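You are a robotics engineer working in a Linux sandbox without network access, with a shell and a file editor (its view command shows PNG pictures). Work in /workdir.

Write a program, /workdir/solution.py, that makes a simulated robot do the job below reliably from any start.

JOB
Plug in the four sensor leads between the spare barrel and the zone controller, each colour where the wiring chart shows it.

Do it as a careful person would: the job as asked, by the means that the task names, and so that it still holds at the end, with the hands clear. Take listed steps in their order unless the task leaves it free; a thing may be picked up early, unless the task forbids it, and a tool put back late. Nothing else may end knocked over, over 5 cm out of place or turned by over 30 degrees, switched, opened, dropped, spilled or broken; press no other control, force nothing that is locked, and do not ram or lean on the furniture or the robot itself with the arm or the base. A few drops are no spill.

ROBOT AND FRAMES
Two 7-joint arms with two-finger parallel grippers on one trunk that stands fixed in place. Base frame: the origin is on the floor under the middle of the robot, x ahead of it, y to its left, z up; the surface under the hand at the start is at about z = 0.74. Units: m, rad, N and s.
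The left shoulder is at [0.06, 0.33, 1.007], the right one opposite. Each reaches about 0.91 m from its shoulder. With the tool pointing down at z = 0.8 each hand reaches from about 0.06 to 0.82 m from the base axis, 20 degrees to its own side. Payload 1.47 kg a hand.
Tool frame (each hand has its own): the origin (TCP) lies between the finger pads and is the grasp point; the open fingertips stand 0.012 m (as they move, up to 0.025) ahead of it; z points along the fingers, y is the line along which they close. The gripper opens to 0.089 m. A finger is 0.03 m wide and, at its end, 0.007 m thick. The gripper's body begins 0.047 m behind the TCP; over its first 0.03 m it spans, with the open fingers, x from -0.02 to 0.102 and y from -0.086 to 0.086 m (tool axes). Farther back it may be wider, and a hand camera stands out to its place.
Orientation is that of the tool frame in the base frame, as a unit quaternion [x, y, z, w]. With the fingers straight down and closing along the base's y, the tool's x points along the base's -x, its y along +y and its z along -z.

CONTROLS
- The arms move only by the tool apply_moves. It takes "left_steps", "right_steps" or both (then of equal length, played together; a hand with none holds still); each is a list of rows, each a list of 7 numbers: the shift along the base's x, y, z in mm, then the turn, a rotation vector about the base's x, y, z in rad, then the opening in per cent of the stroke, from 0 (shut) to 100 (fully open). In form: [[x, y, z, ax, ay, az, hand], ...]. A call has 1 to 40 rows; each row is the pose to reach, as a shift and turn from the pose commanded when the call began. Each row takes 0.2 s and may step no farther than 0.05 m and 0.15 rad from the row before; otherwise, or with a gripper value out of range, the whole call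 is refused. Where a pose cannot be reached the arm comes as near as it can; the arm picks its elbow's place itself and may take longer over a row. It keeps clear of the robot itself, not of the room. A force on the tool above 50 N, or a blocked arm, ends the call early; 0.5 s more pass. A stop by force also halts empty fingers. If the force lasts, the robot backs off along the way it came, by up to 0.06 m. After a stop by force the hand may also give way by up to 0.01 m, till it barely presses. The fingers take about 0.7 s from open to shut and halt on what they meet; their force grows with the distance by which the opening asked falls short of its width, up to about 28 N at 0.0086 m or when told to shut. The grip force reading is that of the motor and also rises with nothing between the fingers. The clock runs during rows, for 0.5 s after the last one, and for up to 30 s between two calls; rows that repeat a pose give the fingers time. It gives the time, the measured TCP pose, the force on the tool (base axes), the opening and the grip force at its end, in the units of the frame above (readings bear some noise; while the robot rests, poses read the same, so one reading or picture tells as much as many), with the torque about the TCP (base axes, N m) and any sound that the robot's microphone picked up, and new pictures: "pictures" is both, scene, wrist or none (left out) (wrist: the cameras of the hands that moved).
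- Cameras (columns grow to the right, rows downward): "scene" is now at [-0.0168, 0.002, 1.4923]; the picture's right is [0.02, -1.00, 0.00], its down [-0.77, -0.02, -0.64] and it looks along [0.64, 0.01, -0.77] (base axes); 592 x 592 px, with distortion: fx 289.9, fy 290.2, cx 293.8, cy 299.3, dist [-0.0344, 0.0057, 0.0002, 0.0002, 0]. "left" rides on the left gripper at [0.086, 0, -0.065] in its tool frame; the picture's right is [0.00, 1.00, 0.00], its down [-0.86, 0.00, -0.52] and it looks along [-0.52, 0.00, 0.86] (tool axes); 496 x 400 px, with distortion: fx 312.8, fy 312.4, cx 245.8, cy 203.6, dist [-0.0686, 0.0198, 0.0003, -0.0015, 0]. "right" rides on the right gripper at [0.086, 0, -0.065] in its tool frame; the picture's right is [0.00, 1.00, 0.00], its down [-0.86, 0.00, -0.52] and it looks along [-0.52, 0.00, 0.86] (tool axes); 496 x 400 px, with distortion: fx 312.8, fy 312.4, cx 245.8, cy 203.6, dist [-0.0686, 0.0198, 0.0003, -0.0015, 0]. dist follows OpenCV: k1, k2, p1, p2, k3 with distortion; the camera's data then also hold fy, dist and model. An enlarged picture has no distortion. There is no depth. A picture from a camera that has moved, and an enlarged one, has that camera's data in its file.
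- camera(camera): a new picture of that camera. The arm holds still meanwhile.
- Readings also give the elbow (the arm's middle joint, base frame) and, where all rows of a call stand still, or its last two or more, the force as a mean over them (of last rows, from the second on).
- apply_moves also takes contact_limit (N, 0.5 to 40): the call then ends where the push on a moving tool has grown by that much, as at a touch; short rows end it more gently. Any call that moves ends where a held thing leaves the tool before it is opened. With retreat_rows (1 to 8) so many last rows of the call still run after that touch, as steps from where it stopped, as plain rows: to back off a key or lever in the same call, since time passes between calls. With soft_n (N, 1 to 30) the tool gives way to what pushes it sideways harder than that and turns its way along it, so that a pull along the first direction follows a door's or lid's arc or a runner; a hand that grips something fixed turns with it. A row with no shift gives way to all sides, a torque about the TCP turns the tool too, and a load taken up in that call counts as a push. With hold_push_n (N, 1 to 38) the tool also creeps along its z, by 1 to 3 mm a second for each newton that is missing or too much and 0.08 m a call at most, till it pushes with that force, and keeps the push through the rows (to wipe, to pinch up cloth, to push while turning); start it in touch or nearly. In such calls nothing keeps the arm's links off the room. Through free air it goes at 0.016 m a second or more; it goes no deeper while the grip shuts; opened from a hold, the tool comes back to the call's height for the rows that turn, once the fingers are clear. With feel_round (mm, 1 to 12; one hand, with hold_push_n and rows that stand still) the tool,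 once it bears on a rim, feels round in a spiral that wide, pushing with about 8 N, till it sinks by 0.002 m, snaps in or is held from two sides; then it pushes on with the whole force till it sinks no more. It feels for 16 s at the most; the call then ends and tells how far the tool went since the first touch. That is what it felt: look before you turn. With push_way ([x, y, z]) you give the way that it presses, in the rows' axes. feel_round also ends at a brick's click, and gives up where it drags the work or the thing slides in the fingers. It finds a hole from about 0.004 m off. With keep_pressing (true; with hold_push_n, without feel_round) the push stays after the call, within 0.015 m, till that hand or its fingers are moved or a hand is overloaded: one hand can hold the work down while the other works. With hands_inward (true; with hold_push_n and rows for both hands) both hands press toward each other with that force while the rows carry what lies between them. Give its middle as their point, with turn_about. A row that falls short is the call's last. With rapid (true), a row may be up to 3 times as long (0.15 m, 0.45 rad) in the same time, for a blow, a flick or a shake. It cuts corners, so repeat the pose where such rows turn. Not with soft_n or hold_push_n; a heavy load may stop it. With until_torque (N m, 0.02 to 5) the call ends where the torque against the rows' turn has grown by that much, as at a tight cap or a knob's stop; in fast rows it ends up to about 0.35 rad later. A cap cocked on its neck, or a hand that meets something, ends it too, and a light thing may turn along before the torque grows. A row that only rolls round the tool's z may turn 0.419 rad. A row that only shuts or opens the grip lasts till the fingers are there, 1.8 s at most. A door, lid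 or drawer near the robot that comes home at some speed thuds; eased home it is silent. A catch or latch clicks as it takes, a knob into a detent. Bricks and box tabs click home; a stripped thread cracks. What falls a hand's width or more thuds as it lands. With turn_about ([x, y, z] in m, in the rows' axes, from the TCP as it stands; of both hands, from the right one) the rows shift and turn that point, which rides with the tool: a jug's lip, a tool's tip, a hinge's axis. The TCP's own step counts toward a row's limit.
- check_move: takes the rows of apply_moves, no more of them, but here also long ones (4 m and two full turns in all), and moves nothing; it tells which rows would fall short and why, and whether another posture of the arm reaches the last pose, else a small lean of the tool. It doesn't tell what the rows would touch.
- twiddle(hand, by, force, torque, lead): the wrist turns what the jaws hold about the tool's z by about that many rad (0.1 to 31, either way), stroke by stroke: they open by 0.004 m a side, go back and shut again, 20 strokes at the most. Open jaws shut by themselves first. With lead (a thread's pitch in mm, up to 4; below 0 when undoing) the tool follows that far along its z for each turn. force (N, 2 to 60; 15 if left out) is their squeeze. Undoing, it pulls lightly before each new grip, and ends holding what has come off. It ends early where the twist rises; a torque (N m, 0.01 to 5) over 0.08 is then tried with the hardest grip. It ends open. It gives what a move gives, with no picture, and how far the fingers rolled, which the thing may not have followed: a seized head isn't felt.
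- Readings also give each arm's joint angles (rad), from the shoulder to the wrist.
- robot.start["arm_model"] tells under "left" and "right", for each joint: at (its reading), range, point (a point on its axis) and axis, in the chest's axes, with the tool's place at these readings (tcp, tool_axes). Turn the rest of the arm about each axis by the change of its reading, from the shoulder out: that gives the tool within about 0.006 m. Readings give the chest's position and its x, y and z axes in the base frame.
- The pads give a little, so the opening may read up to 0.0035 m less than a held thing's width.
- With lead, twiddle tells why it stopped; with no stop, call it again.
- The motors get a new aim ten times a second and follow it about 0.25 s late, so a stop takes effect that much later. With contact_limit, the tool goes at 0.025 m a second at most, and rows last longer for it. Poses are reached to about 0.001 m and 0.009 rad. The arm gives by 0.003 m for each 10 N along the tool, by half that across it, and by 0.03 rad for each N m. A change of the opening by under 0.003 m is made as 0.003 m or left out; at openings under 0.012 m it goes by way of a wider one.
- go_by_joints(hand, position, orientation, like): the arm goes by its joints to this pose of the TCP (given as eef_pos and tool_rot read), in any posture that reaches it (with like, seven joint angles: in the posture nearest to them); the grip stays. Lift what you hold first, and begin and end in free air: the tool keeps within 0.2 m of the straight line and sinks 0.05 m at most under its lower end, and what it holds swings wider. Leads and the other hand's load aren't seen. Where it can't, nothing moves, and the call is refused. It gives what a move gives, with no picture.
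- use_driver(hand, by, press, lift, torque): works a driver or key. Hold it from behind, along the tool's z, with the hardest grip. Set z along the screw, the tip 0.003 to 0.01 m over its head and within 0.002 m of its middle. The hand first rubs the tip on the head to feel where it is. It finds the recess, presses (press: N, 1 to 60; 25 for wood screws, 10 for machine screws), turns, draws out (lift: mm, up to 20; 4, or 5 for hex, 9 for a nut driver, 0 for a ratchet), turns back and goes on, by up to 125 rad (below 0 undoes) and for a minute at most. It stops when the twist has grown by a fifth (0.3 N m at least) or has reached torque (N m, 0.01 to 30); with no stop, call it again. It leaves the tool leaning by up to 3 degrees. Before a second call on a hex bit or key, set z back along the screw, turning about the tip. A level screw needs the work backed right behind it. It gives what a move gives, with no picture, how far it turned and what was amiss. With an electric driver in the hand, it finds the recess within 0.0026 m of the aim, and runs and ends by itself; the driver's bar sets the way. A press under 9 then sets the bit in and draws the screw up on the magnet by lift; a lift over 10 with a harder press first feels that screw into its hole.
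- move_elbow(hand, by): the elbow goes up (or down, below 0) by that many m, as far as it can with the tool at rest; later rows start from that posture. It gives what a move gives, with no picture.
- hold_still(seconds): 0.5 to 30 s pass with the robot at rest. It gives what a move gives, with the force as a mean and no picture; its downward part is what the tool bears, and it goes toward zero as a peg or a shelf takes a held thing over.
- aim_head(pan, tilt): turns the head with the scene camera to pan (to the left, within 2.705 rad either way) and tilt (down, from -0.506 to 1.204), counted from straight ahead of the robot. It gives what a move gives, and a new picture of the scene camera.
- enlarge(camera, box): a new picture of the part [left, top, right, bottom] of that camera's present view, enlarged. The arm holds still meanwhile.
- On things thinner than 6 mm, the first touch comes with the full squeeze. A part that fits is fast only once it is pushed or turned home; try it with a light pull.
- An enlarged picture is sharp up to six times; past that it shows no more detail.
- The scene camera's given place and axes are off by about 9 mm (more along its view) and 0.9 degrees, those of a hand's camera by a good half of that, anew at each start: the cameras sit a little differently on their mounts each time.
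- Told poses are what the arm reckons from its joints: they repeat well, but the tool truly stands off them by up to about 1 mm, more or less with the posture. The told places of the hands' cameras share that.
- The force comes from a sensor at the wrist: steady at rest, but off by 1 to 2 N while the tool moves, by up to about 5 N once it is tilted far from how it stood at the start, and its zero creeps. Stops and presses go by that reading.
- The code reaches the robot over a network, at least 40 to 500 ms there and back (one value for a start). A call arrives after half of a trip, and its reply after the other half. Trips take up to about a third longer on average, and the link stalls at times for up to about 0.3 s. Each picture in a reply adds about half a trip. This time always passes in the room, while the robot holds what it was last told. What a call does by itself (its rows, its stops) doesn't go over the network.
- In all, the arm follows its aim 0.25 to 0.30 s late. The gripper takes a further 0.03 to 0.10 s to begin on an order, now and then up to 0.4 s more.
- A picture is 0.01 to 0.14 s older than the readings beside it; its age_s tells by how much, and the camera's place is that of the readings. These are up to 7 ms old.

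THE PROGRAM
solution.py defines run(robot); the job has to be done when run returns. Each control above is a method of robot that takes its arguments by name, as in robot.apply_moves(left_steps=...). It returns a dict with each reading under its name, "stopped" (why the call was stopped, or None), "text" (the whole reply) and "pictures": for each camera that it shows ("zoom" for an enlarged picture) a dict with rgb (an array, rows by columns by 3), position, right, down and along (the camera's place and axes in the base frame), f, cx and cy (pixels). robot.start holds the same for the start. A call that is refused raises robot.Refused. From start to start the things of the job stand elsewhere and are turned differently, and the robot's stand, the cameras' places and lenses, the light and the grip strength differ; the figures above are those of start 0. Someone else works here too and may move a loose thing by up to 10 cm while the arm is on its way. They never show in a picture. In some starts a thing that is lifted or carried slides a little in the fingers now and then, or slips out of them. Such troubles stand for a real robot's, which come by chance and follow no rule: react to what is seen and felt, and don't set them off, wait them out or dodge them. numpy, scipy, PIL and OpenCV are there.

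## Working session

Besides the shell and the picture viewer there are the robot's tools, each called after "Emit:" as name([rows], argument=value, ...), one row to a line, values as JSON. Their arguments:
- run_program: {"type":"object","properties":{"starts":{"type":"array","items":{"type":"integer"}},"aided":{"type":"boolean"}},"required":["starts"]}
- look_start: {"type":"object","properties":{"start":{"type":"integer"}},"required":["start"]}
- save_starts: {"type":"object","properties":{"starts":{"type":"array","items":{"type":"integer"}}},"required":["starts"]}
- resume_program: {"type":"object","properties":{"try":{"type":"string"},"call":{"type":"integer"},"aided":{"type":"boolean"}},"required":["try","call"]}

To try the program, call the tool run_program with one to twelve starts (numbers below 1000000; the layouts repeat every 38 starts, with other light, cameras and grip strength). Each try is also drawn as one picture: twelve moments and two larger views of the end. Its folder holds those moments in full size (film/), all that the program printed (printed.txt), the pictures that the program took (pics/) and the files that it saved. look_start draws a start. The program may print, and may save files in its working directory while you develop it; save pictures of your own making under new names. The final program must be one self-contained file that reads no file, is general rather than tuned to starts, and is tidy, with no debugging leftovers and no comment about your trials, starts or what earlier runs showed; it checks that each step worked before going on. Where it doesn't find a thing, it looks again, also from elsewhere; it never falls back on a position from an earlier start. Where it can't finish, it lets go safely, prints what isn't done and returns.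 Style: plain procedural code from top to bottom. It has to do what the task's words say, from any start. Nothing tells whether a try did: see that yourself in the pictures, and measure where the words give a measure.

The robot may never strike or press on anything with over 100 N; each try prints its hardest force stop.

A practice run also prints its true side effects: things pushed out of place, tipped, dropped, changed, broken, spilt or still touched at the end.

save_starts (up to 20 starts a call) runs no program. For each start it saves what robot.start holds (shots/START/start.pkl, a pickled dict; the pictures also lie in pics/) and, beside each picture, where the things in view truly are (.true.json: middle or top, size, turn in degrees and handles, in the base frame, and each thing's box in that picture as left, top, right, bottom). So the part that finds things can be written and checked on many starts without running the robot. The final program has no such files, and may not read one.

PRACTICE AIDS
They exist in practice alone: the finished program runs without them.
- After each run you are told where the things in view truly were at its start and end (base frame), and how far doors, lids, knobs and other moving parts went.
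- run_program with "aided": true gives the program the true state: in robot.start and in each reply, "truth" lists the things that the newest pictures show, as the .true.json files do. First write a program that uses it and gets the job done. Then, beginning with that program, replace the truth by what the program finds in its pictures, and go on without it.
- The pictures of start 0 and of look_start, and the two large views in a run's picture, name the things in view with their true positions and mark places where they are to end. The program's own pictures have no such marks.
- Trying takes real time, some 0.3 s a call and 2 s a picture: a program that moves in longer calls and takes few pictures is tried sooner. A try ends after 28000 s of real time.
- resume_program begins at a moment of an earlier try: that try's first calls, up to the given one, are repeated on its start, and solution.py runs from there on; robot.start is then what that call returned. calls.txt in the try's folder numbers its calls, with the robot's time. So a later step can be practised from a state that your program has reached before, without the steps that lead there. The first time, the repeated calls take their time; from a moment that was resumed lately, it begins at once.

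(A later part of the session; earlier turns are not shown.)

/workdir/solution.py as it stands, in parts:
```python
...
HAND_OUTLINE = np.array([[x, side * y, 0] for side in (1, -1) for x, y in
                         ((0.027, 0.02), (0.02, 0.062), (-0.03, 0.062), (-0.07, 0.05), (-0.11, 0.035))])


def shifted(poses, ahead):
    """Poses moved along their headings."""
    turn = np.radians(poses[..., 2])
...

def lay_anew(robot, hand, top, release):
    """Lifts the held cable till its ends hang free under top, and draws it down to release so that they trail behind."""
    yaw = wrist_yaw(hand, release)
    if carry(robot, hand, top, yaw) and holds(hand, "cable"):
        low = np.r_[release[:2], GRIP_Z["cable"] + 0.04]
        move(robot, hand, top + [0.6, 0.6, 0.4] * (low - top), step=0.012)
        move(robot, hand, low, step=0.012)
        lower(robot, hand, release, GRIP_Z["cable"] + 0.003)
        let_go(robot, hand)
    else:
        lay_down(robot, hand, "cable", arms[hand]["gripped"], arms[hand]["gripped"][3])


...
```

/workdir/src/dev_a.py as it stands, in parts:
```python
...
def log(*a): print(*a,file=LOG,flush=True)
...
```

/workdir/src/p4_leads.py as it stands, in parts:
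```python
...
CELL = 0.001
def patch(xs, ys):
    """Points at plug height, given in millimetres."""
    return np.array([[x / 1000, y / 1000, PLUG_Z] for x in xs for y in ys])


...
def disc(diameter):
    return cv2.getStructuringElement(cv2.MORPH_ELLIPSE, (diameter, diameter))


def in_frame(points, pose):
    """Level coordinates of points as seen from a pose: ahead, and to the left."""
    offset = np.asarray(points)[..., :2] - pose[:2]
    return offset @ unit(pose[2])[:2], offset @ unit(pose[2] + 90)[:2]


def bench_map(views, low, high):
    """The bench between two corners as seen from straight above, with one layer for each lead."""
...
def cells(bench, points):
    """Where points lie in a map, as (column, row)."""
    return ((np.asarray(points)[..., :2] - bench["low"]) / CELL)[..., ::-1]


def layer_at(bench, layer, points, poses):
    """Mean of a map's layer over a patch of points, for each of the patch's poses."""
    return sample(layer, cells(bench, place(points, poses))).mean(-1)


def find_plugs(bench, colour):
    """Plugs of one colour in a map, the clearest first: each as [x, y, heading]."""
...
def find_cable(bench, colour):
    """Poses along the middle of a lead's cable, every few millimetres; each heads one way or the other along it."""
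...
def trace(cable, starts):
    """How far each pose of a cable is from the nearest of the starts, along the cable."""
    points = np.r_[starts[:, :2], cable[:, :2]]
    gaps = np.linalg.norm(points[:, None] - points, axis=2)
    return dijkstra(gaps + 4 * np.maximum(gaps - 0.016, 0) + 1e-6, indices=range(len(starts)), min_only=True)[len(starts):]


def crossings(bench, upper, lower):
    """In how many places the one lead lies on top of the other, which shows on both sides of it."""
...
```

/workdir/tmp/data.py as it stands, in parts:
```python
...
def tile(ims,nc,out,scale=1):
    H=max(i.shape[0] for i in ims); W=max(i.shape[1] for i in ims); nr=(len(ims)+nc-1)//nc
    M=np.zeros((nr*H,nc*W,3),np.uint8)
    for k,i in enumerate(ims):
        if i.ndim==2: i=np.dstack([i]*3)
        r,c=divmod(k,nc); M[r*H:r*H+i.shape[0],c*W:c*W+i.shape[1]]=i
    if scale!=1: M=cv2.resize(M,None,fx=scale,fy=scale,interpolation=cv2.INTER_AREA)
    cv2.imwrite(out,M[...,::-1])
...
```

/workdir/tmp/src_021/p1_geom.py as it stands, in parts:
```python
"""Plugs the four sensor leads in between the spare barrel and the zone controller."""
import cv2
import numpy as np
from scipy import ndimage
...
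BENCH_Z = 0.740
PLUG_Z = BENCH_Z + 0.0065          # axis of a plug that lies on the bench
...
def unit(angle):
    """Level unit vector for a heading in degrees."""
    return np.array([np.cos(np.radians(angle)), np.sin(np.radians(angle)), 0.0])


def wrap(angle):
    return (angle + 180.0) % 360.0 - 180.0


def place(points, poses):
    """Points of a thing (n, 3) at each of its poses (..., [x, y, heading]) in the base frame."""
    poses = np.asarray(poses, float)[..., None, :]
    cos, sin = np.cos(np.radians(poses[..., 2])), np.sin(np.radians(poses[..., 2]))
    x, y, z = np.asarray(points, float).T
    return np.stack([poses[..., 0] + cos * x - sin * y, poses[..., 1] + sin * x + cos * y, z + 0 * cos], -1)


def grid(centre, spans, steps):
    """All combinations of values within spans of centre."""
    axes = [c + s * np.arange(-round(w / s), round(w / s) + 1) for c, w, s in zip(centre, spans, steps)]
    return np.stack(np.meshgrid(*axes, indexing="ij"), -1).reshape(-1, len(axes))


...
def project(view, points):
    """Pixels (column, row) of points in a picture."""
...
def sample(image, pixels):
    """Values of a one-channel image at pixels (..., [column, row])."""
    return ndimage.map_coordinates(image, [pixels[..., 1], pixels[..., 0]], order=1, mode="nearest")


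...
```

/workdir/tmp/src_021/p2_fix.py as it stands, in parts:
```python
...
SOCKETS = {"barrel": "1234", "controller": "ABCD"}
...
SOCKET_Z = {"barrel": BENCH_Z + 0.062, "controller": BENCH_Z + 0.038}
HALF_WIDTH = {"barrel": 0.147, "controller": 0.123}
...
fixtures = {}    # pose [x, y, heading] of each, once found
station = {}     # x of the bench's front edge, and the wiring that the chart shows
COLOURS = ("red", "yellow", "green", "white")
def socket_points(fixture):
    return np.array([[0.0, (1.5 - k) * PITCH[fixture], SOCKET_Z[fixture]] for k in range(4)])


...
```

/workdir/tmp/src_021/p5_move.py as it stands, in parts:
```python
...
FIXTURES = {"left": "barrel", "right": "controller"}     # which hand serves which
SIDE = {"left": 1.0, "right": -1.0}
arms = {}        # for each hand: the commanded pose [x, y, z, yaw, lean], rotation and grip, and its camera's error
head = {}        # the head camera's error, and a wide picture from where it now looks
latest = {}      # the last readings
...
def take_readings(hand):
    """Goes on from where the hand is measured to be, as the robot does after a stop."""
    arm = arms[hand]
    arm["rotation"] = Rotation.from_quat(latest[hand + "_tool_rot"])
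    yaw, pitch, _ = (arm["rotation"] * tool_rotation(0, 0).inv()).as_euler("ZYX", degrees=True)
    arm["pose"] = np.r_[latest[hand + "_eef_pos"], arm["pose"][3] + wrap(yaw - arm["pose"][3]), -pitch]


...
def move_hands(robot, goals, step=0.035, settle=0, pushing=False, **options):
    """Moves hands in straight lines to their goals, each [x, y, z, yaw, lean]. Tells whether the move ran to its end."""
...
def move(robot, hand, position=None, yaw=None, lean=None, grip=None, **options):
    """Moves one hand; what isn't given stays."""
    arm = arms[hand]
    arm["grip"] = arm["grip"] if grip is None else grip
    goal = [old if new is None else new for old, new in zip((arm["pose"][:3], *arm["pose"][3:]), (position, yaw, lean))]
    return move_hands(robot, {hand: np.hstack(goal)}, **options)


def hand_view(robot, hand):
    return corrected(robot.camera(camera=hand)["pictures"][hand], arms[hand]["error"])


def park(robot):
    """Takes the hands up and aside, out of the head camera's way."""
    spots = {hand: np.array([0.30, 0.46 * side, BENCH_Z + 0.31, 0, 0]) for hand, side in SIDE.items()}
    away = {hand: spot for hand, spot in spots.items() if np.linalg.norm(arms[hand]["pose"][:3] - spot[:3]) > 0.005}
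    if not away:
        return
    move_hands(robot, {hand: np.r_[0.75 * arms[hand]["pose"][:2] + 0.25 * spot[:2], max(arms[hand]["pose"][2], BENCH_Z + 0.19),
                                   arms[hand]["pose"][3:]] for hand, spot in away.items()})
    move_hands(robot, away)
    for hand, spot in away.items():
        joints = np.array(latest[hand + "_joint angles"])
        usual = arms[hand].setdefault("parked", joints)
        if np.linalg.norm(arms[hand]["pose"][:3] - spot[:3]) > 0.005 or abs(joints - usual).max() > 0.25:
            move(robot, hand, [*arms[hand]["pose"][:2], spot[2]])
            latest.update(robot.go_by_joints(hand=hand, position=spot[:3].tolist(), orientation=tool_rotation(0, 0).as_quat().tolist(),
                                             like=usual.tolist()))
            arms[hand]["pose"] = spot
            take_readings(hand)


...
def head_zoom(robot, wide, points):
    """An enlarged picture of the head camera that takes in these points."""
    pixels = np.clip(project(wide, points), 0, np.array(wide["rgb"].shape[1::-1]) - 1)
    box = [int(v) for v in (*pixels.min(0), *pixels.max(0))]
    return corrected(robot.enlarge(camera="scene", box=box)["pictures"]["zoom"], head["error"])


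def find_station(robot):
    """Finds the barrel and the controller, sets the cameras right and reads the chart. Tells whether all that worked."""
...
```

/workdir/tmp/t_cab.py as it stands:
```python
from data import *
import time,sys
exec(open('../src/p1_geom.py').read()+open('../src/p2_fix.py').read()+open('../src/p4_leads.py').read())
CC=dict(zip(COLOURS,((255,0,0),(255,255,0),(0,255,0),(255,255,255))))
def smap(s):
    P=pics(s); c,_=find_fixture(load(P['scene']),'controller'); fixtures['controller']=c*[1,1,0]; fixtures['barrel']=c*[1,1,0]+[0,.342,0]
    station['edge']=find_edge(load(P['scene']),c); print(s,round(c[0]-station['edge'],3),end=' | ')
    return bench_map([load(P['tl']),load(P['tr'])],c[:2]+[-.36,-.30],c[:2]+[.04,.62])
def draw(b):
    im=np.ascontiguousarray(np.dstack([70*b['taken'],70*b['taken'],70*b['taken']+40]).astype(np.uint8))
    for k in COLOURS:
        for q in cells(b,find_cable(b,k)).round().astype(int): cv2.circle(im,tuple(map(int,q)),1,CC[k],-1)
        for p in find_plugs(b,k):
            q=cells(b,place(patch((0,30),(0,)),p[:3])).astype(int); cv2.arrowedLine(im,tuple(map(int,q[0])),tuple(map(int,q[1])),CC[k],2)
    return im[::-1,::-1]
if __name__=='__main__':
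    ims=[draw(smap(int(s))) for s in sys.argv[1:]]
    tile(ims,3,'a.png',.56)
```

```bash
cd /workdir && cat > src/p6_act.py <<'E'
# ---------------------------------------------------------------- taking, laying down and plugging in
# A grasp is the pose [x, y, yaw] of the TCP, on a "plug" or on a "cable". Its yaw counts the wrist's full turns.

LEAN = {"plug": 6.0, "cable": 0.0}                             # keeps the gripper's body off the controller
GRIP_Z = {"plug": BENCH_Z + 0.027, "cable": BENCH_Z + 0.0255}  # fingertips just clear of the bench
WIDTHS = {"plug": (0.0105, 0.015), "cable": (0.0008, 0.006)}   # openings that mean it is held
BESIDE = {"plug": 13, "cable": 8}                              # from here to 20 mm aside the fingers need room
GRIP_BACK = 0.012                  # from the middle of a plug's body back to the TCP
CORD_BACK = 0.025                  # and back to where its cable begins
PIN_TIP = 0.039                    # from the TCP to the tip of the pin
HOVER_Z = BENCH_Z + 0.11
GAP = 25                           # opening for taking and letting go, per cent
HAND_OUTLINE = np.array([[x, side * y, 0] for side in (1, -1) for x, y in
                         ((0.027, 0.02), (0.02, 0.062), (-0.03, 0.062), (-0.07, 0.05), (-0.11, 0.035))])


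def shifted(poses, ahead):
    """Poses moved along their headings."""
    turn = np.radians(poses[..., 2])
    return poses + np.stack([ahead * np.cos(turn), ahead * np.sin(turn), 0 * turn], -1)


def bearing(start, end):
    return np.degrees(np.arctan2(end[..., 1] - start[..., 1], end[..., 0] - start[..., 0]))


def distance(start, end):
    return np.linalg.norm(end[..., :2] - start[..., :2], axis=-1)


def shoulder(hand):
    return np.array([0.06, 0.33 * SIDE[hand]])


def wrist_cost(hand, poses):
    """Nothing where the wrist turns freely to each pose's yaw, a little where the elbow has to help, else infinite."""
    turn = abs(poses[..., 2] - bearing(shoulder(hand), poses) - 172.0 * SIDE[hand])
    return np.where(turn < 198, 0.003 * np.maximum(turn - 175, 0), np.inf)


def reach_left(hand, poses):
    """How far each pose is from the ends of the arm's reach."""
    return np.minimum(0.68 - distance(shoulder(hand), shifted(poses, -0.02)), distance(shoulder(hand), poses) - 0.25)


def leeway(hand, poses):
    """How far the hand, down at the bench at each pose, stays from the fixtures and from the ends of its reach."""
    least = reach_left(hand, poses)
    for fixture, pose in fixtures.items():
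        ahead, left = in_frame(place(HAND_OUTLINE, poses), pose)
        least = np.minimum(least, np.maximum(-0.003 - ahead, abs(left) - HALF_WIDTH[fixture] - 0.04).min(-1))
    return least


def arm_gap(left, right):
    """How far apart the grippers and forearms are, seen from above, with the two hands at these poses."""
    lines = []
    for hand, poses in zip(SIDE, (left, right)):
        to_shoulder = np.concatenate([poses[..., :2], bearing(poses, shoulder(hand))[..., None]], -1)
        lines.append(np.stack([shifted(poses, -0.055)] + [shifted(to_shoulder, 0.06 * k) for k in range(5)], -2))
    return distance(lines[0][..., None, :], lines[1][..., None, :, :]).min((-1, -2))


def hindrance(bench, hand, part, poses, spare=0.0):
    """A cost for each grasp: the share of the fingers' room that is taken; infinite where the hand doesn't fit."""
    aside = np.linspace(BESIDE[part], 20, 5)
    taken = layer_at(bench, bench["taken"], patch(range(-15, 19, 3), np.r_[aside, -aside]), poses)
    return np.where(leeway(hand, poses) > spare, taken, np.inf)


def holds(hand, part):
    return arms[hand]["grip"] == 0 and WIDTHS[part][0] < latest[hand + "_opening"] < WIDTHS[part][1]


def carry(robot, hand, position, yaw=None):
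    """A move that ends if the hand meets something or the lead catches."""
    return move(robot, hand, position, yaw, step=0.02, contact_limit=6)


def lower(robot, hand, spot, height):
    """Brings the fingers gently down to the bench. Tells whether they got there."""
    if carry(robot, hand, [*spot[:2], height + 0.016]):
        move(robot, hand, [*spot[:2], height], step=0.002, settle=1, contact_limit=3)
    return latest[hand + "_eef_pos"][2] < height + 0.003


def let_go(robot, hand):
    """Opens the fingers a little and lifts the hand straight off."""
    move(robot, hand, grip=GAP)
    move(robot, hand, [*arms[hand]["pose"][:2], max(HOVER_Z, arms[hand]["pose"][2] + 0.04)], step=0.015)


def look_closely(robot, hand, colour, part, grasp):
    """Hovers over a grasp and finds it anew with the hand's camera. Gives the grasp as seen, or None.
    A plug is sought farther afield if the other hand has lifted its mate, which may have dragged it along."""
    mate = {other: arms[other]["pose"][[0, 1, 3]] for other in SIDE if holds(other, "plug")}
    within, turned = (0.12, 100) if mate else (0.03, 45)
    for _ in range(4):
        if not move(robot, hand, [*grasp[:2], HOVER_Z], grasp[2], LEAN[part], GAP, settle=3):
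            return None
        bench = bench_map([hand_view(robot, hand)], grasp[:2] - within - 0.06, grasp[:2] + within + 0.06)
        if part == "plug":
            seen = shifted(find_plugs(bench, colour), -GRIP_BACK)
        else:
            seen = np.concatenate([find_cable(bench, colour) + [0, 0, flip] for flip in (0, 180)])
        off, turn = distance(grasp, seen), wrap(seen[:, 2] - grasp[2])
        seen[:, 2] = grasp[2] + turn
        taken = hindrance(bench, hand, part, seen)
        able = (off < within) & (abs(turn) < turned) & (taken < 0.15)
        if mate:
            able &= arm_gap(**mate, **{hand: seen}) > 0.135
        if not able.any():
            return None
        best = np.where(able, off + abs(turn) / 2000 + 0.5 * taken, np.inf).argmin()
        grasp = seen[best]
        if off[best] < 0.012 and abs(turn[best]) < 12:
            break
    return grasp if move(robot, hand, [*grasp[:2], HOVER_Z], grasp[2]) else None


def take(robot, hand, colour, part, grasp):
    """Grips a lead's plug or cable and lifts it a little. Tells whether that worked."""
    seen = look_closely(robot, hand, colour, part, grasp)
    if seen is not None:
        if lower(robot, hand, seen, GRIP_Z[part]):
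            move(robot, hand, grip=0)
            arms[hand].update(taken_at=seen, above_plug=latest[hand + "_eef_pos"][2] - PLUG_Z)
            if holds(hand, part) and carry(robot, hand, [*seen[:2], HOVER_Z]) and holds(hand, part):
                return True
            lower(robot, hand, seen, GRIP_Z[part] + 0.003)
        let_go(robot, hand)
    setbacks.append((hand, grasp))
    return False


def lay_down(robot, hand, part, spot):
    """Lays what the hand holds on the bench, at a pose or as near to it as the hand gets."""
    if holds(hand, part):
        if not (carry(robot, hand, [*arms[hand]["pose"][:2], max(HOVER_Z, arms[hand]["pose"][2])])
                and carry(robot, hand, [*spot[:2], HOVER_Z], spot[2])):
            spot = arms[hand]["pose"]
        lower(robot, hand, spot, GRIP_Z[part] + 0.003)
    let_go(robot, hand)


def lay_anew(robot, colour, hand, grasp, top, release):
    """Lifts a lead by its cable till the loose ends hang free under top, and draws it down to release so that they trail behind."""
    if not take(robot, hand, colour, "cable", grasp):
        return
    landings.append((colour, top))
    if carry(robot, hand, top, release[2]) and holds(hand, "cable"):
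        low = np.r_[release[:2], GRIP_Z["cable"] + 0.04]
        move(robot, hand, top + [0.6, 0.6, 0.4] * (low - top), step=0.012)
        move(robot, hand, low, step=0.012)
        lower(robot, hand, release, GRIP_Z["cable"] + 0.003)
        let_go(robot, hand)
    else:
        lay_down(robot, hand, "cable", arms[hand]["taken_at"])


def rake(robot, colour, hand, spot):
    """Sets the shut fingers down behind a cable that lies too close to a fixture, and draws it forward."""
    setbacks.append((hand, spot))
    if move(robot, hand, [*spot[:2], HOVER_Z], spot[2], 20.0, 0, settle=2) and lower(robot, hand, spot, BENCH_Z + 0.0285):
        carry(robot, hand, [*shifted(spot, -0.065)[:2], latest[hand + "_eef_pos"][2] + 0.0007])
    move(robot, hand, [*arms[hand]["pose"][:2], HOVER_Z], step=0.015)
    move(robot, hand, grip=GAP)


def force_on(hand):
    return np.array(latest[hand + "_contact_force"], float)


def press(robot, hand, touch, way, rest):
    """Pushes the held plug ahead in small steps and gives way to side forces, so that the pin doesn't jam.
    Tells whether it snapped in; gives up where the pin bears on the rim or the push gets too hard."""
    since_snap = int("snap" in latest["text"])
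    for _ in range(30):
        force = force_on(hand) - rest
        push, depth = -force @ way, (latest[hand + "_eef_pos"] - touch) @ way
        if since_snap > 2 or push > (10 if depth < 0.004 and not since_snap else 30) or depth > 0.025:
            break
        if not move(robot, hand, arms[hand]["pose"][:3] + 0.002 * way + 0.0003 * (force + push * way), settle=2, pushing=True):
            break
        since_snap += bool(since_snap) or "snap" in latest["text"]
    move(robot, hand, latest[hand + "_eef_pos"], step=0.005, settle=1, pushing=True)
    return since_snap > 0


def seated_pose(colour, hand):
    """Pose of a lead's plug when it is home in the fixture that this hand serves."""
    fixture = FIXTURES[hand]
    pose = fixtures[fixture]
    return shifted(np.r_[place(socket_points(fixture), pose)[station["wiring"][colour][fixture], :2], pose[2]], -0.013)


def before_socket(colour, hand, back, rise=0.0):
    """Pose of the hand when the pin of its plug is so far before its socket, and so far above it."""
    x, y, heading = shifted(seated_pose(colour, hand), 0.013 - PIN_TIP - back)
    return np.array([x, y, SOCKET_Z[FIXTURES[hand]] + arms[hand]["above_plug"] + rise, heading, LEAN["plug"]])


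def carry_plugs(robot, goals):
    return move_hands(robot, goals, step=0.02, contact_limit=6) and all(holds(hand, "plug") for hand in goals)


def bring_to_sockets(robot, colour, hands):
    """Carries the held plugs to just before their sockets. Two hands first part sideways, then finish turning."""
    middle = np.mean([before_socket(colour, hand, 0.11) for hand in hands], 0)
    clear = {hand: np.array([middle[0], middle[1] + 0.15 * SIDE[hand] * (len(hands) - 1), HOVER_Z, *middle[3:]]) for hand in hands}
    legs = [{hand: arms[hand]["pose"] + [0.2, 1, 1, 0.35, 1] * (clear[hand] - arms[hand]["pose"]) for hand in hands}, clear]
    legs += [{hand: before_socket(colour, hand, back, rise) for hand in hands} for back, rise in ((0.04, 0.03), (0.018, 0.0))]
    return all(carry_plugs(robot, goals) for goals in legs)


def plug_in(robot, colour, hand):
    """Pushes the held plug home, feeling for the hole if need be. Tells whether it went home; it is still held then."""
    pose = before_socket(colour, hand, 0.0)
    touch, way = pose[:3], unit(pose[3])
    for radius in (0, 5, 9):
        move(robot, hand, touch - 0.012 * way, *pose[3:], step=0.003, settle=3)
        if not holds(hand, "plug"):
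            return False
        rest = force_on(hand)
        move(robot, hand, touch + 0.003 * way, step=0.0015, settle=2, contact_limit=3, pushing=True)
        touch = touch + min((latest[hand + "_eef_pos"] - touch) @ way, 0) * way
        if radius:
            latest.update(robot.apply_moves(**{hand + "_steps": [[0.0] * 7] * 2}, hold_push_n=9, feel_round=radius, push_way=way.tolist()))
            take_readings(hand)
        if press(robot, hand, touch, way, rest):
            return True
    move(robot, hand, touch - 0.02 * way, *pose[3:], step=0.003)
    return False


def plug_held(robot, colour, hands, going=True):
    """Plugs in what the hands hold before the sockets; what doesn't go in is laid back on the bench."""
    for hand in hands:
        going = going and plug_in(robot, colour, hand)
        if going:
            plugged.add((colour, hand))
            let_go(robot, hand)
        else:
            x, y, _, yaw, _ = arms[hand]["pose"]
            lay_down(robot, hand, "plug", [fixtures["controller"][0] - 0.17, y, yaw])


def connect(robot, colour, grasps, wait):
    """Takes a lead's loose plugs, one in each hand, and plugs them in. The first hand waits aside for the second."""
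    first, *rest = grasps
    if not take(robot, first, colour, "plug", grasps[first]):
        return
    for second in rest:
        if not (carry_plugs(robot, {first: np.r_[wait[:2], arms[first]["pose"][2:]]}) and take(robot, second, colour, "plug", grasps[second])):
            park(robot, [second])
            lay_down(robot, first, "plug", arms[first]["taken_at"])
            return
    plug_held(robot, colour, grasps, bring_to_sockets(robot, colour, grasps))


def press_again(robot, colour, hand):
    """Grips a plug that stands in its socket without having snapped in, and plugs it in afresh."""
    arms[hand].update(grip=GAP, above_plug=GRIP_Z["plug"] - PLUG_Z)
    pose = before_socket(colour, hand, -0.005)
    if move_hands(robot, {hand: pose + [0, 0, 0.08, 0, 0]}) and carry(robot, hand, pose[:3]):
        move(robot, hand, grip=0)
    plug_held(robot, colour, [hand], holds(hand, "plug"))


E
cat > src/p7_plan.py <<'E'
# ---------------------------------------------------------------- deciding what to do next
# Costs are in metres of travel, or what is taken to be as bad. A plan is (cost, action, its arguments).

CABLE_LENGTH = 0.50
NO_PLAN = (np.inf, None, ())
MOST_STEPS = 24


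def in_socket(view, colour, hand):
    """Whether a plug stands out from this socket in the head camera's picture."""
    points = patch((-12, -9, -6), (-11, -3, 0, 3, 11)) + [0, 0, SOCKET_Z[FIXTURES[hand]] - PLUG_Z]
    pixels = project(view, place(points, grid(seated_pose(colour, hand), (0, 0.004, 0), (1, 0.001, 1))))
    shades = np.stack([sample(np.log(view["rgb"][..., c] + 10.0), pixels) for c in range(3)], -1).reshape(-1, 3, 5, 3).mean(1)
    return (shades[:, 1:4, None] - shades[:, None, [0, 4]]).max(-1).min((1, 2)).max() > 0.3


def survey(robot):
    """Takes the hands out of the way, maps the bench with the head camera and sees which sockets hold a plug."""
    park(robot)
    face = max(pose[0] for pose in fixtures.values())
    low, high = (station["edge"] - 0.03, fixtures["controller"][1] - 0.30), (face + 0.05, fixtures["barrel"][1] + 0.33)
    middle = (low[1] + high[1]) / 2
    views = {hand: head_zoom(robot, head["wide"], [[x, y, z] for x, z in ((low[0], PLUG_Z), (high[0], PLUG_Z + 0.03)) for y in ys])
             for hand, ys in (("right", (low[1], middle + 0.01)), ("left", (middle - 0.01, high[1])))}
    return bench_map(views.values(), low, high), {(colour, hand) for colour in COLOURS for hand in SIDE if in_socket(views[hand], colour, hand)}


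def loose_ends(colour):
    return [hand for hand in SIDE if (colour, hand) not in plugged]


def under_span(colour, points):
    """Which points of the bench a lead will hang over once it is plugged in."""
    left, right = [seated_pose(colour, hand) for hand in SIDE]
    depth = 0.085 + (CABLE_LENGTH - distance(left, right)) / 2
    return (points[..., 0] > left[0] - depth) & (points[..., 1] < left[1]) & (points[..., 1] > right[1])


def grasp_cost(bench, hand, part, poses):
    cost = 4 * np.maximum(hindrance(bench, hand, part, poses, 0.003) - 0.01, 0) + wrist_cost(hand, poses)
    for tried_hand, tried in setbacks:
        cost = cost + 0.05 * (tried_hand == hand) * (distance(tried, poses) < 0.02) * (abs(tried[2] - poses[..., 2]) < 30)
    return cost


def loop_cost(left, right):
    """A cost if the cable ends in a loop when the hands turn its plugs from these poses toward the sockets."""
    chord = bearing(left, right)
    turning = wrap(chord - left[..., 2] - 180) + wrap(right[..., 2] - chord)
    return 0.6 * (abs(turning + left[..., 2] - right[..., 2] - 180) > 180)


def plan_waiting(first, grasps):
    """Where the first hand best waits with its plug while the second takes the other: (cost, spot)."""
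    grasp, other = grasps[first], next(grasps[hand] for hand in grasps if hand != first)
    spots = grid(grasp, (0.26, 0.26, 0), (0.01, 0.01, 1))
    ahead, left = in_frame(spots, grasp)
    able = ((reach_left(first, spots) > 0.02) & (arm_gap(**{**grasps, first: spots}) > 0.16) & (distance(spots, other) < 0.36)
            & (spots[:, 0] > station["edge"] + 0.01) & (spots[:, 0] < fixtures["controller"][0] - 0.05))
    cost = np.where(able, wrist_cost(first, spots) + 0.3 * distance(grasp, spots) + 0.8 * np.maximum(ahead, 0)
                    + 0.3 * np.maximum(-ahead - 0.08, 0) + 2 * np.maximum(left * np.sign(in_frame(other, grasp)[1]), 0), np.inf)
    return cost.min(), spots[cost.argmin()]


def plan_connecting(bench, colour, plugs):
    """The best way to take each loose plug of a lead with the hand that plugs it in."""
    hands, plans = loose_ends(colour), [NO_PLAN]
    for chosen in itertools.permutations(shifted(plugs, -GRIP_BACK), len(hands)):
        for turns in itertools.product((-720, -360, 0, 360, 720), repeat=len(hands)):
            grasps = {hand: grasp + [0, 0, turn] for hand, grasp, turn in zip(hands, chosen, turns)}
            cost = (sum(3 * grasp_cost(bench, hand, "plug", grasp) for hand, grasp in grasps.items())
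                    + loop_cost(*[grasps.get(hand, seated_pose(colour, hand)) for hand in SIDE]))
            for first in hands if cost < np.inf else ():
                waiting, spot = plan_waiting(first, grasps) if len(hands) == 2 else (0, None)
                plans.append((cost + waiting, connect, (colour, {first: grasps[first], **grasps}, spot)))
    return min(plans, key=lambda plan: plan[0])


def room_map(bench, colour, earlier):
    """For each cell, how far it is to the nearest thing other than this lead, or to where the earlier leads will hang."""
    own = cv2.dilate(np.uint8(bench[colour] > 0.25), disc(7)) > 0
    taken = np.any([bench["other"]] + [(bench[other] > 0.4) & ~own for other in COLOURS if other != colour]
                   + [under_span(other, bench["points"]) for other in earlier], 0)
    return cv2.distanceTransform(1 - cv2.morphologyEx(np.uint8(taken), cv2.MORPH_OPEN, disc(3)), cv2.DIST_L2, 3) * CELL


def landing_cost(bench, room, hands, spots):
    """What speaks against a plug coming to lie at each of these poses, for these hands to take."""
    clear = sample(room, cells(bench, place(patch((-150, -110, -70, -35, -10, 15), (0,)), spots)))
    cost = (6 * np.maximum(0.045 - clear[:, 3:].min(-1), 0) + 1.5 * np.maximum(0.015 - clear[:, :3], 0).sum(-1)
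            + 4 * np.maximum(station["edge"] + 0.06 - spots[:, 0], 0))
    return cost + sum(6 * np.maximum(0.03 - leeway(hand, spots), 0) for hand in hands)


def plan_laying(bench, colour, plugs, earlier):
    """The best way to lift a lead by its cable and lay it so that its loose plugs can be taken.
    A loose lead is lifted by its middle, one with an end plugged in close behind its other plug."""
    hands, cable, plans = loose_ends(colour), find_cable(bench, colour), [NO_PLAN]
    anchors = np.array([seated_pose(colour, hand) for hand in SIDE if hand not in hands]).reshape(-1, 3)
    if len(cable) < 5:
        return NO_PLAN
    if len(plugs):
        lengths = trace(cable, shifted(plugs, -CORD_BACK))
    elif len(anchors):
        lengths = CABLE_LENGTH - trace(cable, shifted(anchors, -CORD_BACK))
    else:
        lengths = CABLE_LENGTH / 2 - distance(np.median(cable, 0), cable)
    room = room_map(bench, colour, earlier)
    unsuited = np.where(lengths > 0.02, abs(lengths - (0.03 if len(anchors) else CABLE_LENGTH / 2)), np.inf)
    for hand, flip in itertools.product(SIDE, range(-540, 541, 180)):
        costs = unsuited + grasp_cost(bench, hand, "cable", cable + [0, 0, flip])
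        if costs.min() > 1:
            continue
        grasp, length = cable[costs.argmin()] + [0, 0, flip], min(lengths[costs.argmin()], 0.3)
        near = distance(grasp, cable) < 0.08
        if len(anchors):
            trail = 180 * (np.sum(in_frame(cable[near], grasp)[0] * (length - lengths[near])) < 0)
            ends, hanging = [(length + CORD_BACK, 0)], length
        else:
            trail, hanging = 90 * np.sign(in_frame(cable[near].mean(0), grasp)[1]), CABLE_LENGTH - min(length, 0.25)
            ends = [(along - 0.01, aside) for along in (length, hanging) for aside in (-0.042, 0.042)]
        releases = grid(grasp, (0.3, 0.3, 130), (0.015, 0.015, 10))
        tops = shifted(releases + [0, 0, trail], hanging + 0.05) - [0, 0, trail]
        height = min(hanging + 0.1, 0.38)
        able = ((leeway(hand, releases) > 0.01) & (releases[:, 0] > station["edge"] + 0.025) & (reach_left(hand, tops) > 0.04)
                & (releases[:, 1] > fixtures["controller"][1] - 0.18) & (releases[:, 1] < fixtures["barrel"][1] + 0.28))
        for anchor in anchors:
            able &= np.maximum(distance(anchor, releases), np.hypot(distance(anchor, tops), height - 0.05)) < CABLE_LENGTH - length - 0.02
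        if not able.any():
            continue
        releases, tops = releases[able], tops[able]
        total = (costs.min() + 0.3 * distance(grasp, releases) + abs(releases[:, 2] - grasp[2]) / 1000
                 + wrist_cost(hand, releases) + wrist_cost(hand, tops) + 4 * np.maximum(0.03 - sample(room, cells(bench, releases)), 0)
                 + sum(0.15 * (distance(top, tops) < 0.04) for laid, top in landings if laid == colour))
        for along, aside in ends:
            spots = shifted(shifted(releases + [0, 0, trail], along) + [0, 0, 90], aside) - [0, 0, 90]
            total += landing_cost(bench, room, hands, spots) / np.sqrt(len(ends))
            if len(anchors):
                total += np.maximum(abs(wrap(spots[:, 2] - anchors[0, 2] - 40 * SIDE[hands[0]])) - 30, 0) / 300
        best = total.argmin()
        plans.append((0.25 + total[best], lay_anew, (colour, hand, grasp, np.r_[tops[best, :2], BENCH_Z + height], releases[best])))
    return min(plans, key=lambda plan: plan[0])


def plan_raking(bench, colour):
    """The best place to get a finger behind a cable that runs along the foot of a fixture."""
    cable, plans = find_cable(bench, colour), [NO_PLAN]
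    for hand, fixture in FIXTURES.items():
        pose = fixtures[fixture]
        ahead, left = in_frame(cable, pose)
        able = (ahead > -0.075) & (ahead < -0.029) & (abs(left) < HALF_WIDTH[fixture] + 0.08) & (abs(wrap(2 * (cable[:, 2] - pose[2]))) > 100)
        spots = shifted(cable * [1, 1, 0] + [0, 0, pose[2]], np.minimum(0.02, -0.018 - ahead))[able]
        if len(spots):
            cost = (distance(np.median(spots, 0), spots) + layer_at(bench, bench["taken"], patch((-6, -3, 0), (-6, 0, 6)), spots)
                    + sum(0.1 * (distance(tried, spots) < 0.02) for _, tried in setbacks))
            plans.append((0.9 + cost.min() - 0.002 * len(spots), rake, (colour, hand, spots[cost.argmin()])))
    return min(plans, key=lambda plan: plan[0])


def plans_for(bench, colour, plugs, standing):
    """The things that could bring a lead on: plugging it in, laying it or a lead on top of it anew, or raking it out."""
    stuck = [(0.0, press_again, (colour, hand)) for hand in loose_ends(colour) if (colour, hand) in standing]
    above = {other: crossings(bench, other, colour) for other in plugs if other != colour}
    buried = sum(above.values())
    cost, action, arguments = plan_connecting(bench, colour, plugs[colour])
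    plans = stuck + [(cost + 0.8 * bool(buried), action, arguments)]
    if min(plan[0] + 0.2 * tries[plan[1], colour] for plan in plans) > 0.3:
        for lead in [colour] + [other for other in above if above[other]]:
            cost, action, arguments = plan_laying(bench, lead, plugs[lead], [colour] * (lead != colour))
            plans.append((cost + 0.06 * (buried if lead == colour else crossings(bench, colour, lead)), action, arguments))
        plans.append(plan_raking(bench, colour))
    return [(cost + 0.2 * tries[action, arguments[0]], action, arguments) for cost, action, arguments in plans if cost < np.inf]


def next_plan(bench, standing):
    """The best thing to do next. A half plugged lead goes first, and one that would hang over loose leads waits for them."""
    plugs = {colour: find_plugs(bench, colour)[:len(loose_ends(colour))] for colour in COLOURS if loose_ends(colour)}
    cables = {colour: find_cable(bench, colour) for colour in plugs}
    delays = {colour: (len(loose_ends(colour)) == 2) * sum(under_span(colour, plugs[other]).sum() + 0.02 * under_span(colour, cables[other]).sum()
                                                           for other in plugs if other != colour) for colour in plugs}
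    best = NO_PLAN
    for colour in sorted(delays, key=delays.get):
        if delays[colour] < best[0]:
            plans = [(cost + delays[colour], action, arguments) for cost, action, arguments in plans_for(bench, colour, plugs, standing)]
            best = min([best] + plans, key=lambda plan: plan[0])
    return best


def free_hands(robot):
    """Lays down whatever the hands still hold, and parks them."""
    for hand in SIDE:
        take_readings(hand)
        for part in WIDTHS:
            if holds(hand, part):
                lay_down(robot, hand, part, arms[hand]["taken_at"])
    park(robot)


def run(robot):
    latest.update(robot.start)
    head["error"] = np.zeros(6)
    for hand in SIDE:
        arms[hand] = {"pose": np.zeros(5), "grip": 100, "error": np.zeros(6)}
        take_readings(hand)
    if not find_station(robot):
        print("Not done: the barrel, the controller or the wiring chart wasn't found; no lead is plugged in.")
        return
    for step in range(MOST_STEPS + 1):
        bench, standing = survey(robot)
        plugged.intersection_update(standing)
        _, action, arguments = next_plan(bench, standing)
        if action is None or step == MOST_STEPS:
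            break
        tries[action, arguments[0]] += 1
        try:
            action(robot, *arguments)
        except robot.Refused:
            free_hands(robot)
    for colour in COLOURS:
        for hand in loose_ends(colour):
            fixture = FIXTURES[hand]
            print(f"Not done: the {colour} lead isn't plugged into socket {SOCKETS[fixture][station['wiring'][colour][fixture]]} of the {fixture}.")


E
python - <<'E'
p=open('src/p1_geom.py').read()
p=p.replace('import cv2\n','import collections\nimport itertools\n\nimport cv2\n'); open('src/p1_geom.py','w').write(p)
p=open('src/p6_act.py').read()
p=p.replace('''(-0.11, 0.035))])
''','''(-0.11, 0.035))])
plugged = set()                    # (colour, hand) for each plug that is home
setbacks = []                      # (hand, pose) for each grasp that led to nothing
landings = []                      # (colour, place) for each time that a lead was laid anew
'''); open('src/p6_act.py','w').write(p)
p=open('src/p7_plan.py').read()
p=p.replace('''MOST_STEPS = 24
''','''MOST_STEPS = 24
tries = collections.Counter()      # how often each action has been done on each lead
'''); open('src/p7_plan.py','w').write(p)
p=open('src/p5_move.py').read()
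p=p.replace('''def park(robot):''','''def park(robot, hands=tuple(SIDE)):''').replace('''spots = {hand: np.array([0.30, 0.46 * side, BENCH_Z + 0.31, 0, 0]) for hand, side in SIDE.items()}''','''spots = {hand: np.array([0.30, 0.46 * SIDE[hand], BENCH_Z + 0.31, 0, 0]) for hand in hands}''')
open('src/p5_move.py','w').write(p)
E
cat > tmp/t_plan.py <<'E'
from t_cab import *
exec(open('../src/p5_move.py').read()+open('../src/p6_act.py').read()+open('../src/p7_plan.py').read())
station['wiring']={'red': {'barrel': 0, 'controller': 1}, 'yellow': {'barrel': 1, 'controller': 0}, 'green': {'barrel': 2, 'controller': 3}, 'white': {'barrel': 3, 'controller': 2}}
def drawplan(im,b,P):
    def arrow(p,col,n=30):
        q=cells(b,place(patch((0,n),(0,)),p[:3])).astype(int); cv2.arrowedLine(im,tuple(map(int,q[0])),tuple(map(int,q[1])),col,3)
    line=lambda p,q,col,w: cv2.line(im,*[tuple(map(int,cells(b,x))) for x in (p,q)],col,w)
    c,a,A=P
    if a is None: return 'NONE'
    if a.__name__=='connect':
        for g in A[1].values(): arrow(g,(255,0,255))
        if A[2] is not None: arrow(A[2],CC[A[0]]); line(A[2],list(A[1].values())[0],CC[A[0]],1)
    elif a.__name__=='lay_anew': arrow(A[2],(255,0,255)); arrow(A[4],(0,255,255)); line(A[3],A[4],CC[A[0]],2)
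    elif a.__name__=='rake': arrow(A[2],(255,128,0))
    return '%s %s %s %.2f'%(A[0][0],a.__name__[:3],list(A[1])[0][0],c)
if __name__=='__main__':
  ims=[]
  for s in sys.argv[1:]:
    b=smap(int(s)); im=np.ascontiguousarray(np.clip(np.exp(b['tint'])*[90,125,160],0,255).astype(np.uint8))
    t=time.time(); plugged.clear(); P=next_plan(b,set()); print(drawplan(im,b,P),end='; ')
    pl={c:find_plugs(b,c)[:2] for c in COLOURS}
    for k in ('white','green'):
        if k!=P[2][0]: print(drawplan(im,b,min([NO_PLAN]+plans_for(b,k,pl,set()),key=lambda p:p[0])),end='; ')
    im=np.ascontiguousarray(im[::-1,::-1][20:,20:-40]); cv2.putText(im,s,(5,im.shape[0]-6),0,1.1,(255,0,0),2); ims.append(im); print('%.1fs'%(time.time()-t))
  tile(ims,4,'a.png',.5)
E
cd tmp && python t_plan.py $(seq 0 23)
```

```text
0 0.332 | w con r 2.66; g rak l 0.79; 0.7s
1 0.334 | w lay r 0.39; g con l 0.06; 1.3s
2 0.324 | r lay l 2.84; w lay r 0.47; g lay l 0.47; 2.9s
3 0.32 | w lay r 1.30; g lay l 0.73; 1.5s
4 0.332 | w con r 2.04; g lay l 0.50; 1.9s
5 0.338 | w lay r 0.27; g lay l 0.53; 1.6s
6 0.334 | g lay l 1.80; w lay r 0.33; 2.8s
7 0.326 | g rak l 2.84; w lay r 0.67; 2.2s
8 0.33 | w lay l 0.42; g lay l 0.70; 2.8s
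9 0.324 | w lay r 1.47; g lay l 0.56; 1.6s
10 0.326 | w lay r 1.43; g con l 0.04; 1.1s
11 0.312 | w lay r 3.11; g con l 0.04; 0.9s
12 0.34 | w lay r 2.67; g con l 0.04; 1.4s
13 0.32 | w con r 3.27; g con l 0.04; 0.8s
14 0.328 | w lay l 1.63; g rak l 0.78; 2.0s
15 0.324 | w lay l 3.48; g lay l 0.60; 2.2s
16 0.334 | w lay r 1.84; r lay l 0.72; 2.9s
17 0.34 | w lay l 0.52; r lay l 0.69; 3.3s
18 0.344 | w lay r 3.59; g lay l 0.58; 3.0s
19 0.328 | w con r 0.28; g lay l 0.67; 1.0s
20 0.332 | w lay r 1.47; g lay l 0.60; 2.0s
21 0.324 | w con r 1.08; g lay l 0.72; 1.0s
22 0.338 | w lay r 3.46; g lay l 0.53; 2.3s
23 0.322 | g con l 3.18; w lay r 0.40; 1.3s
```

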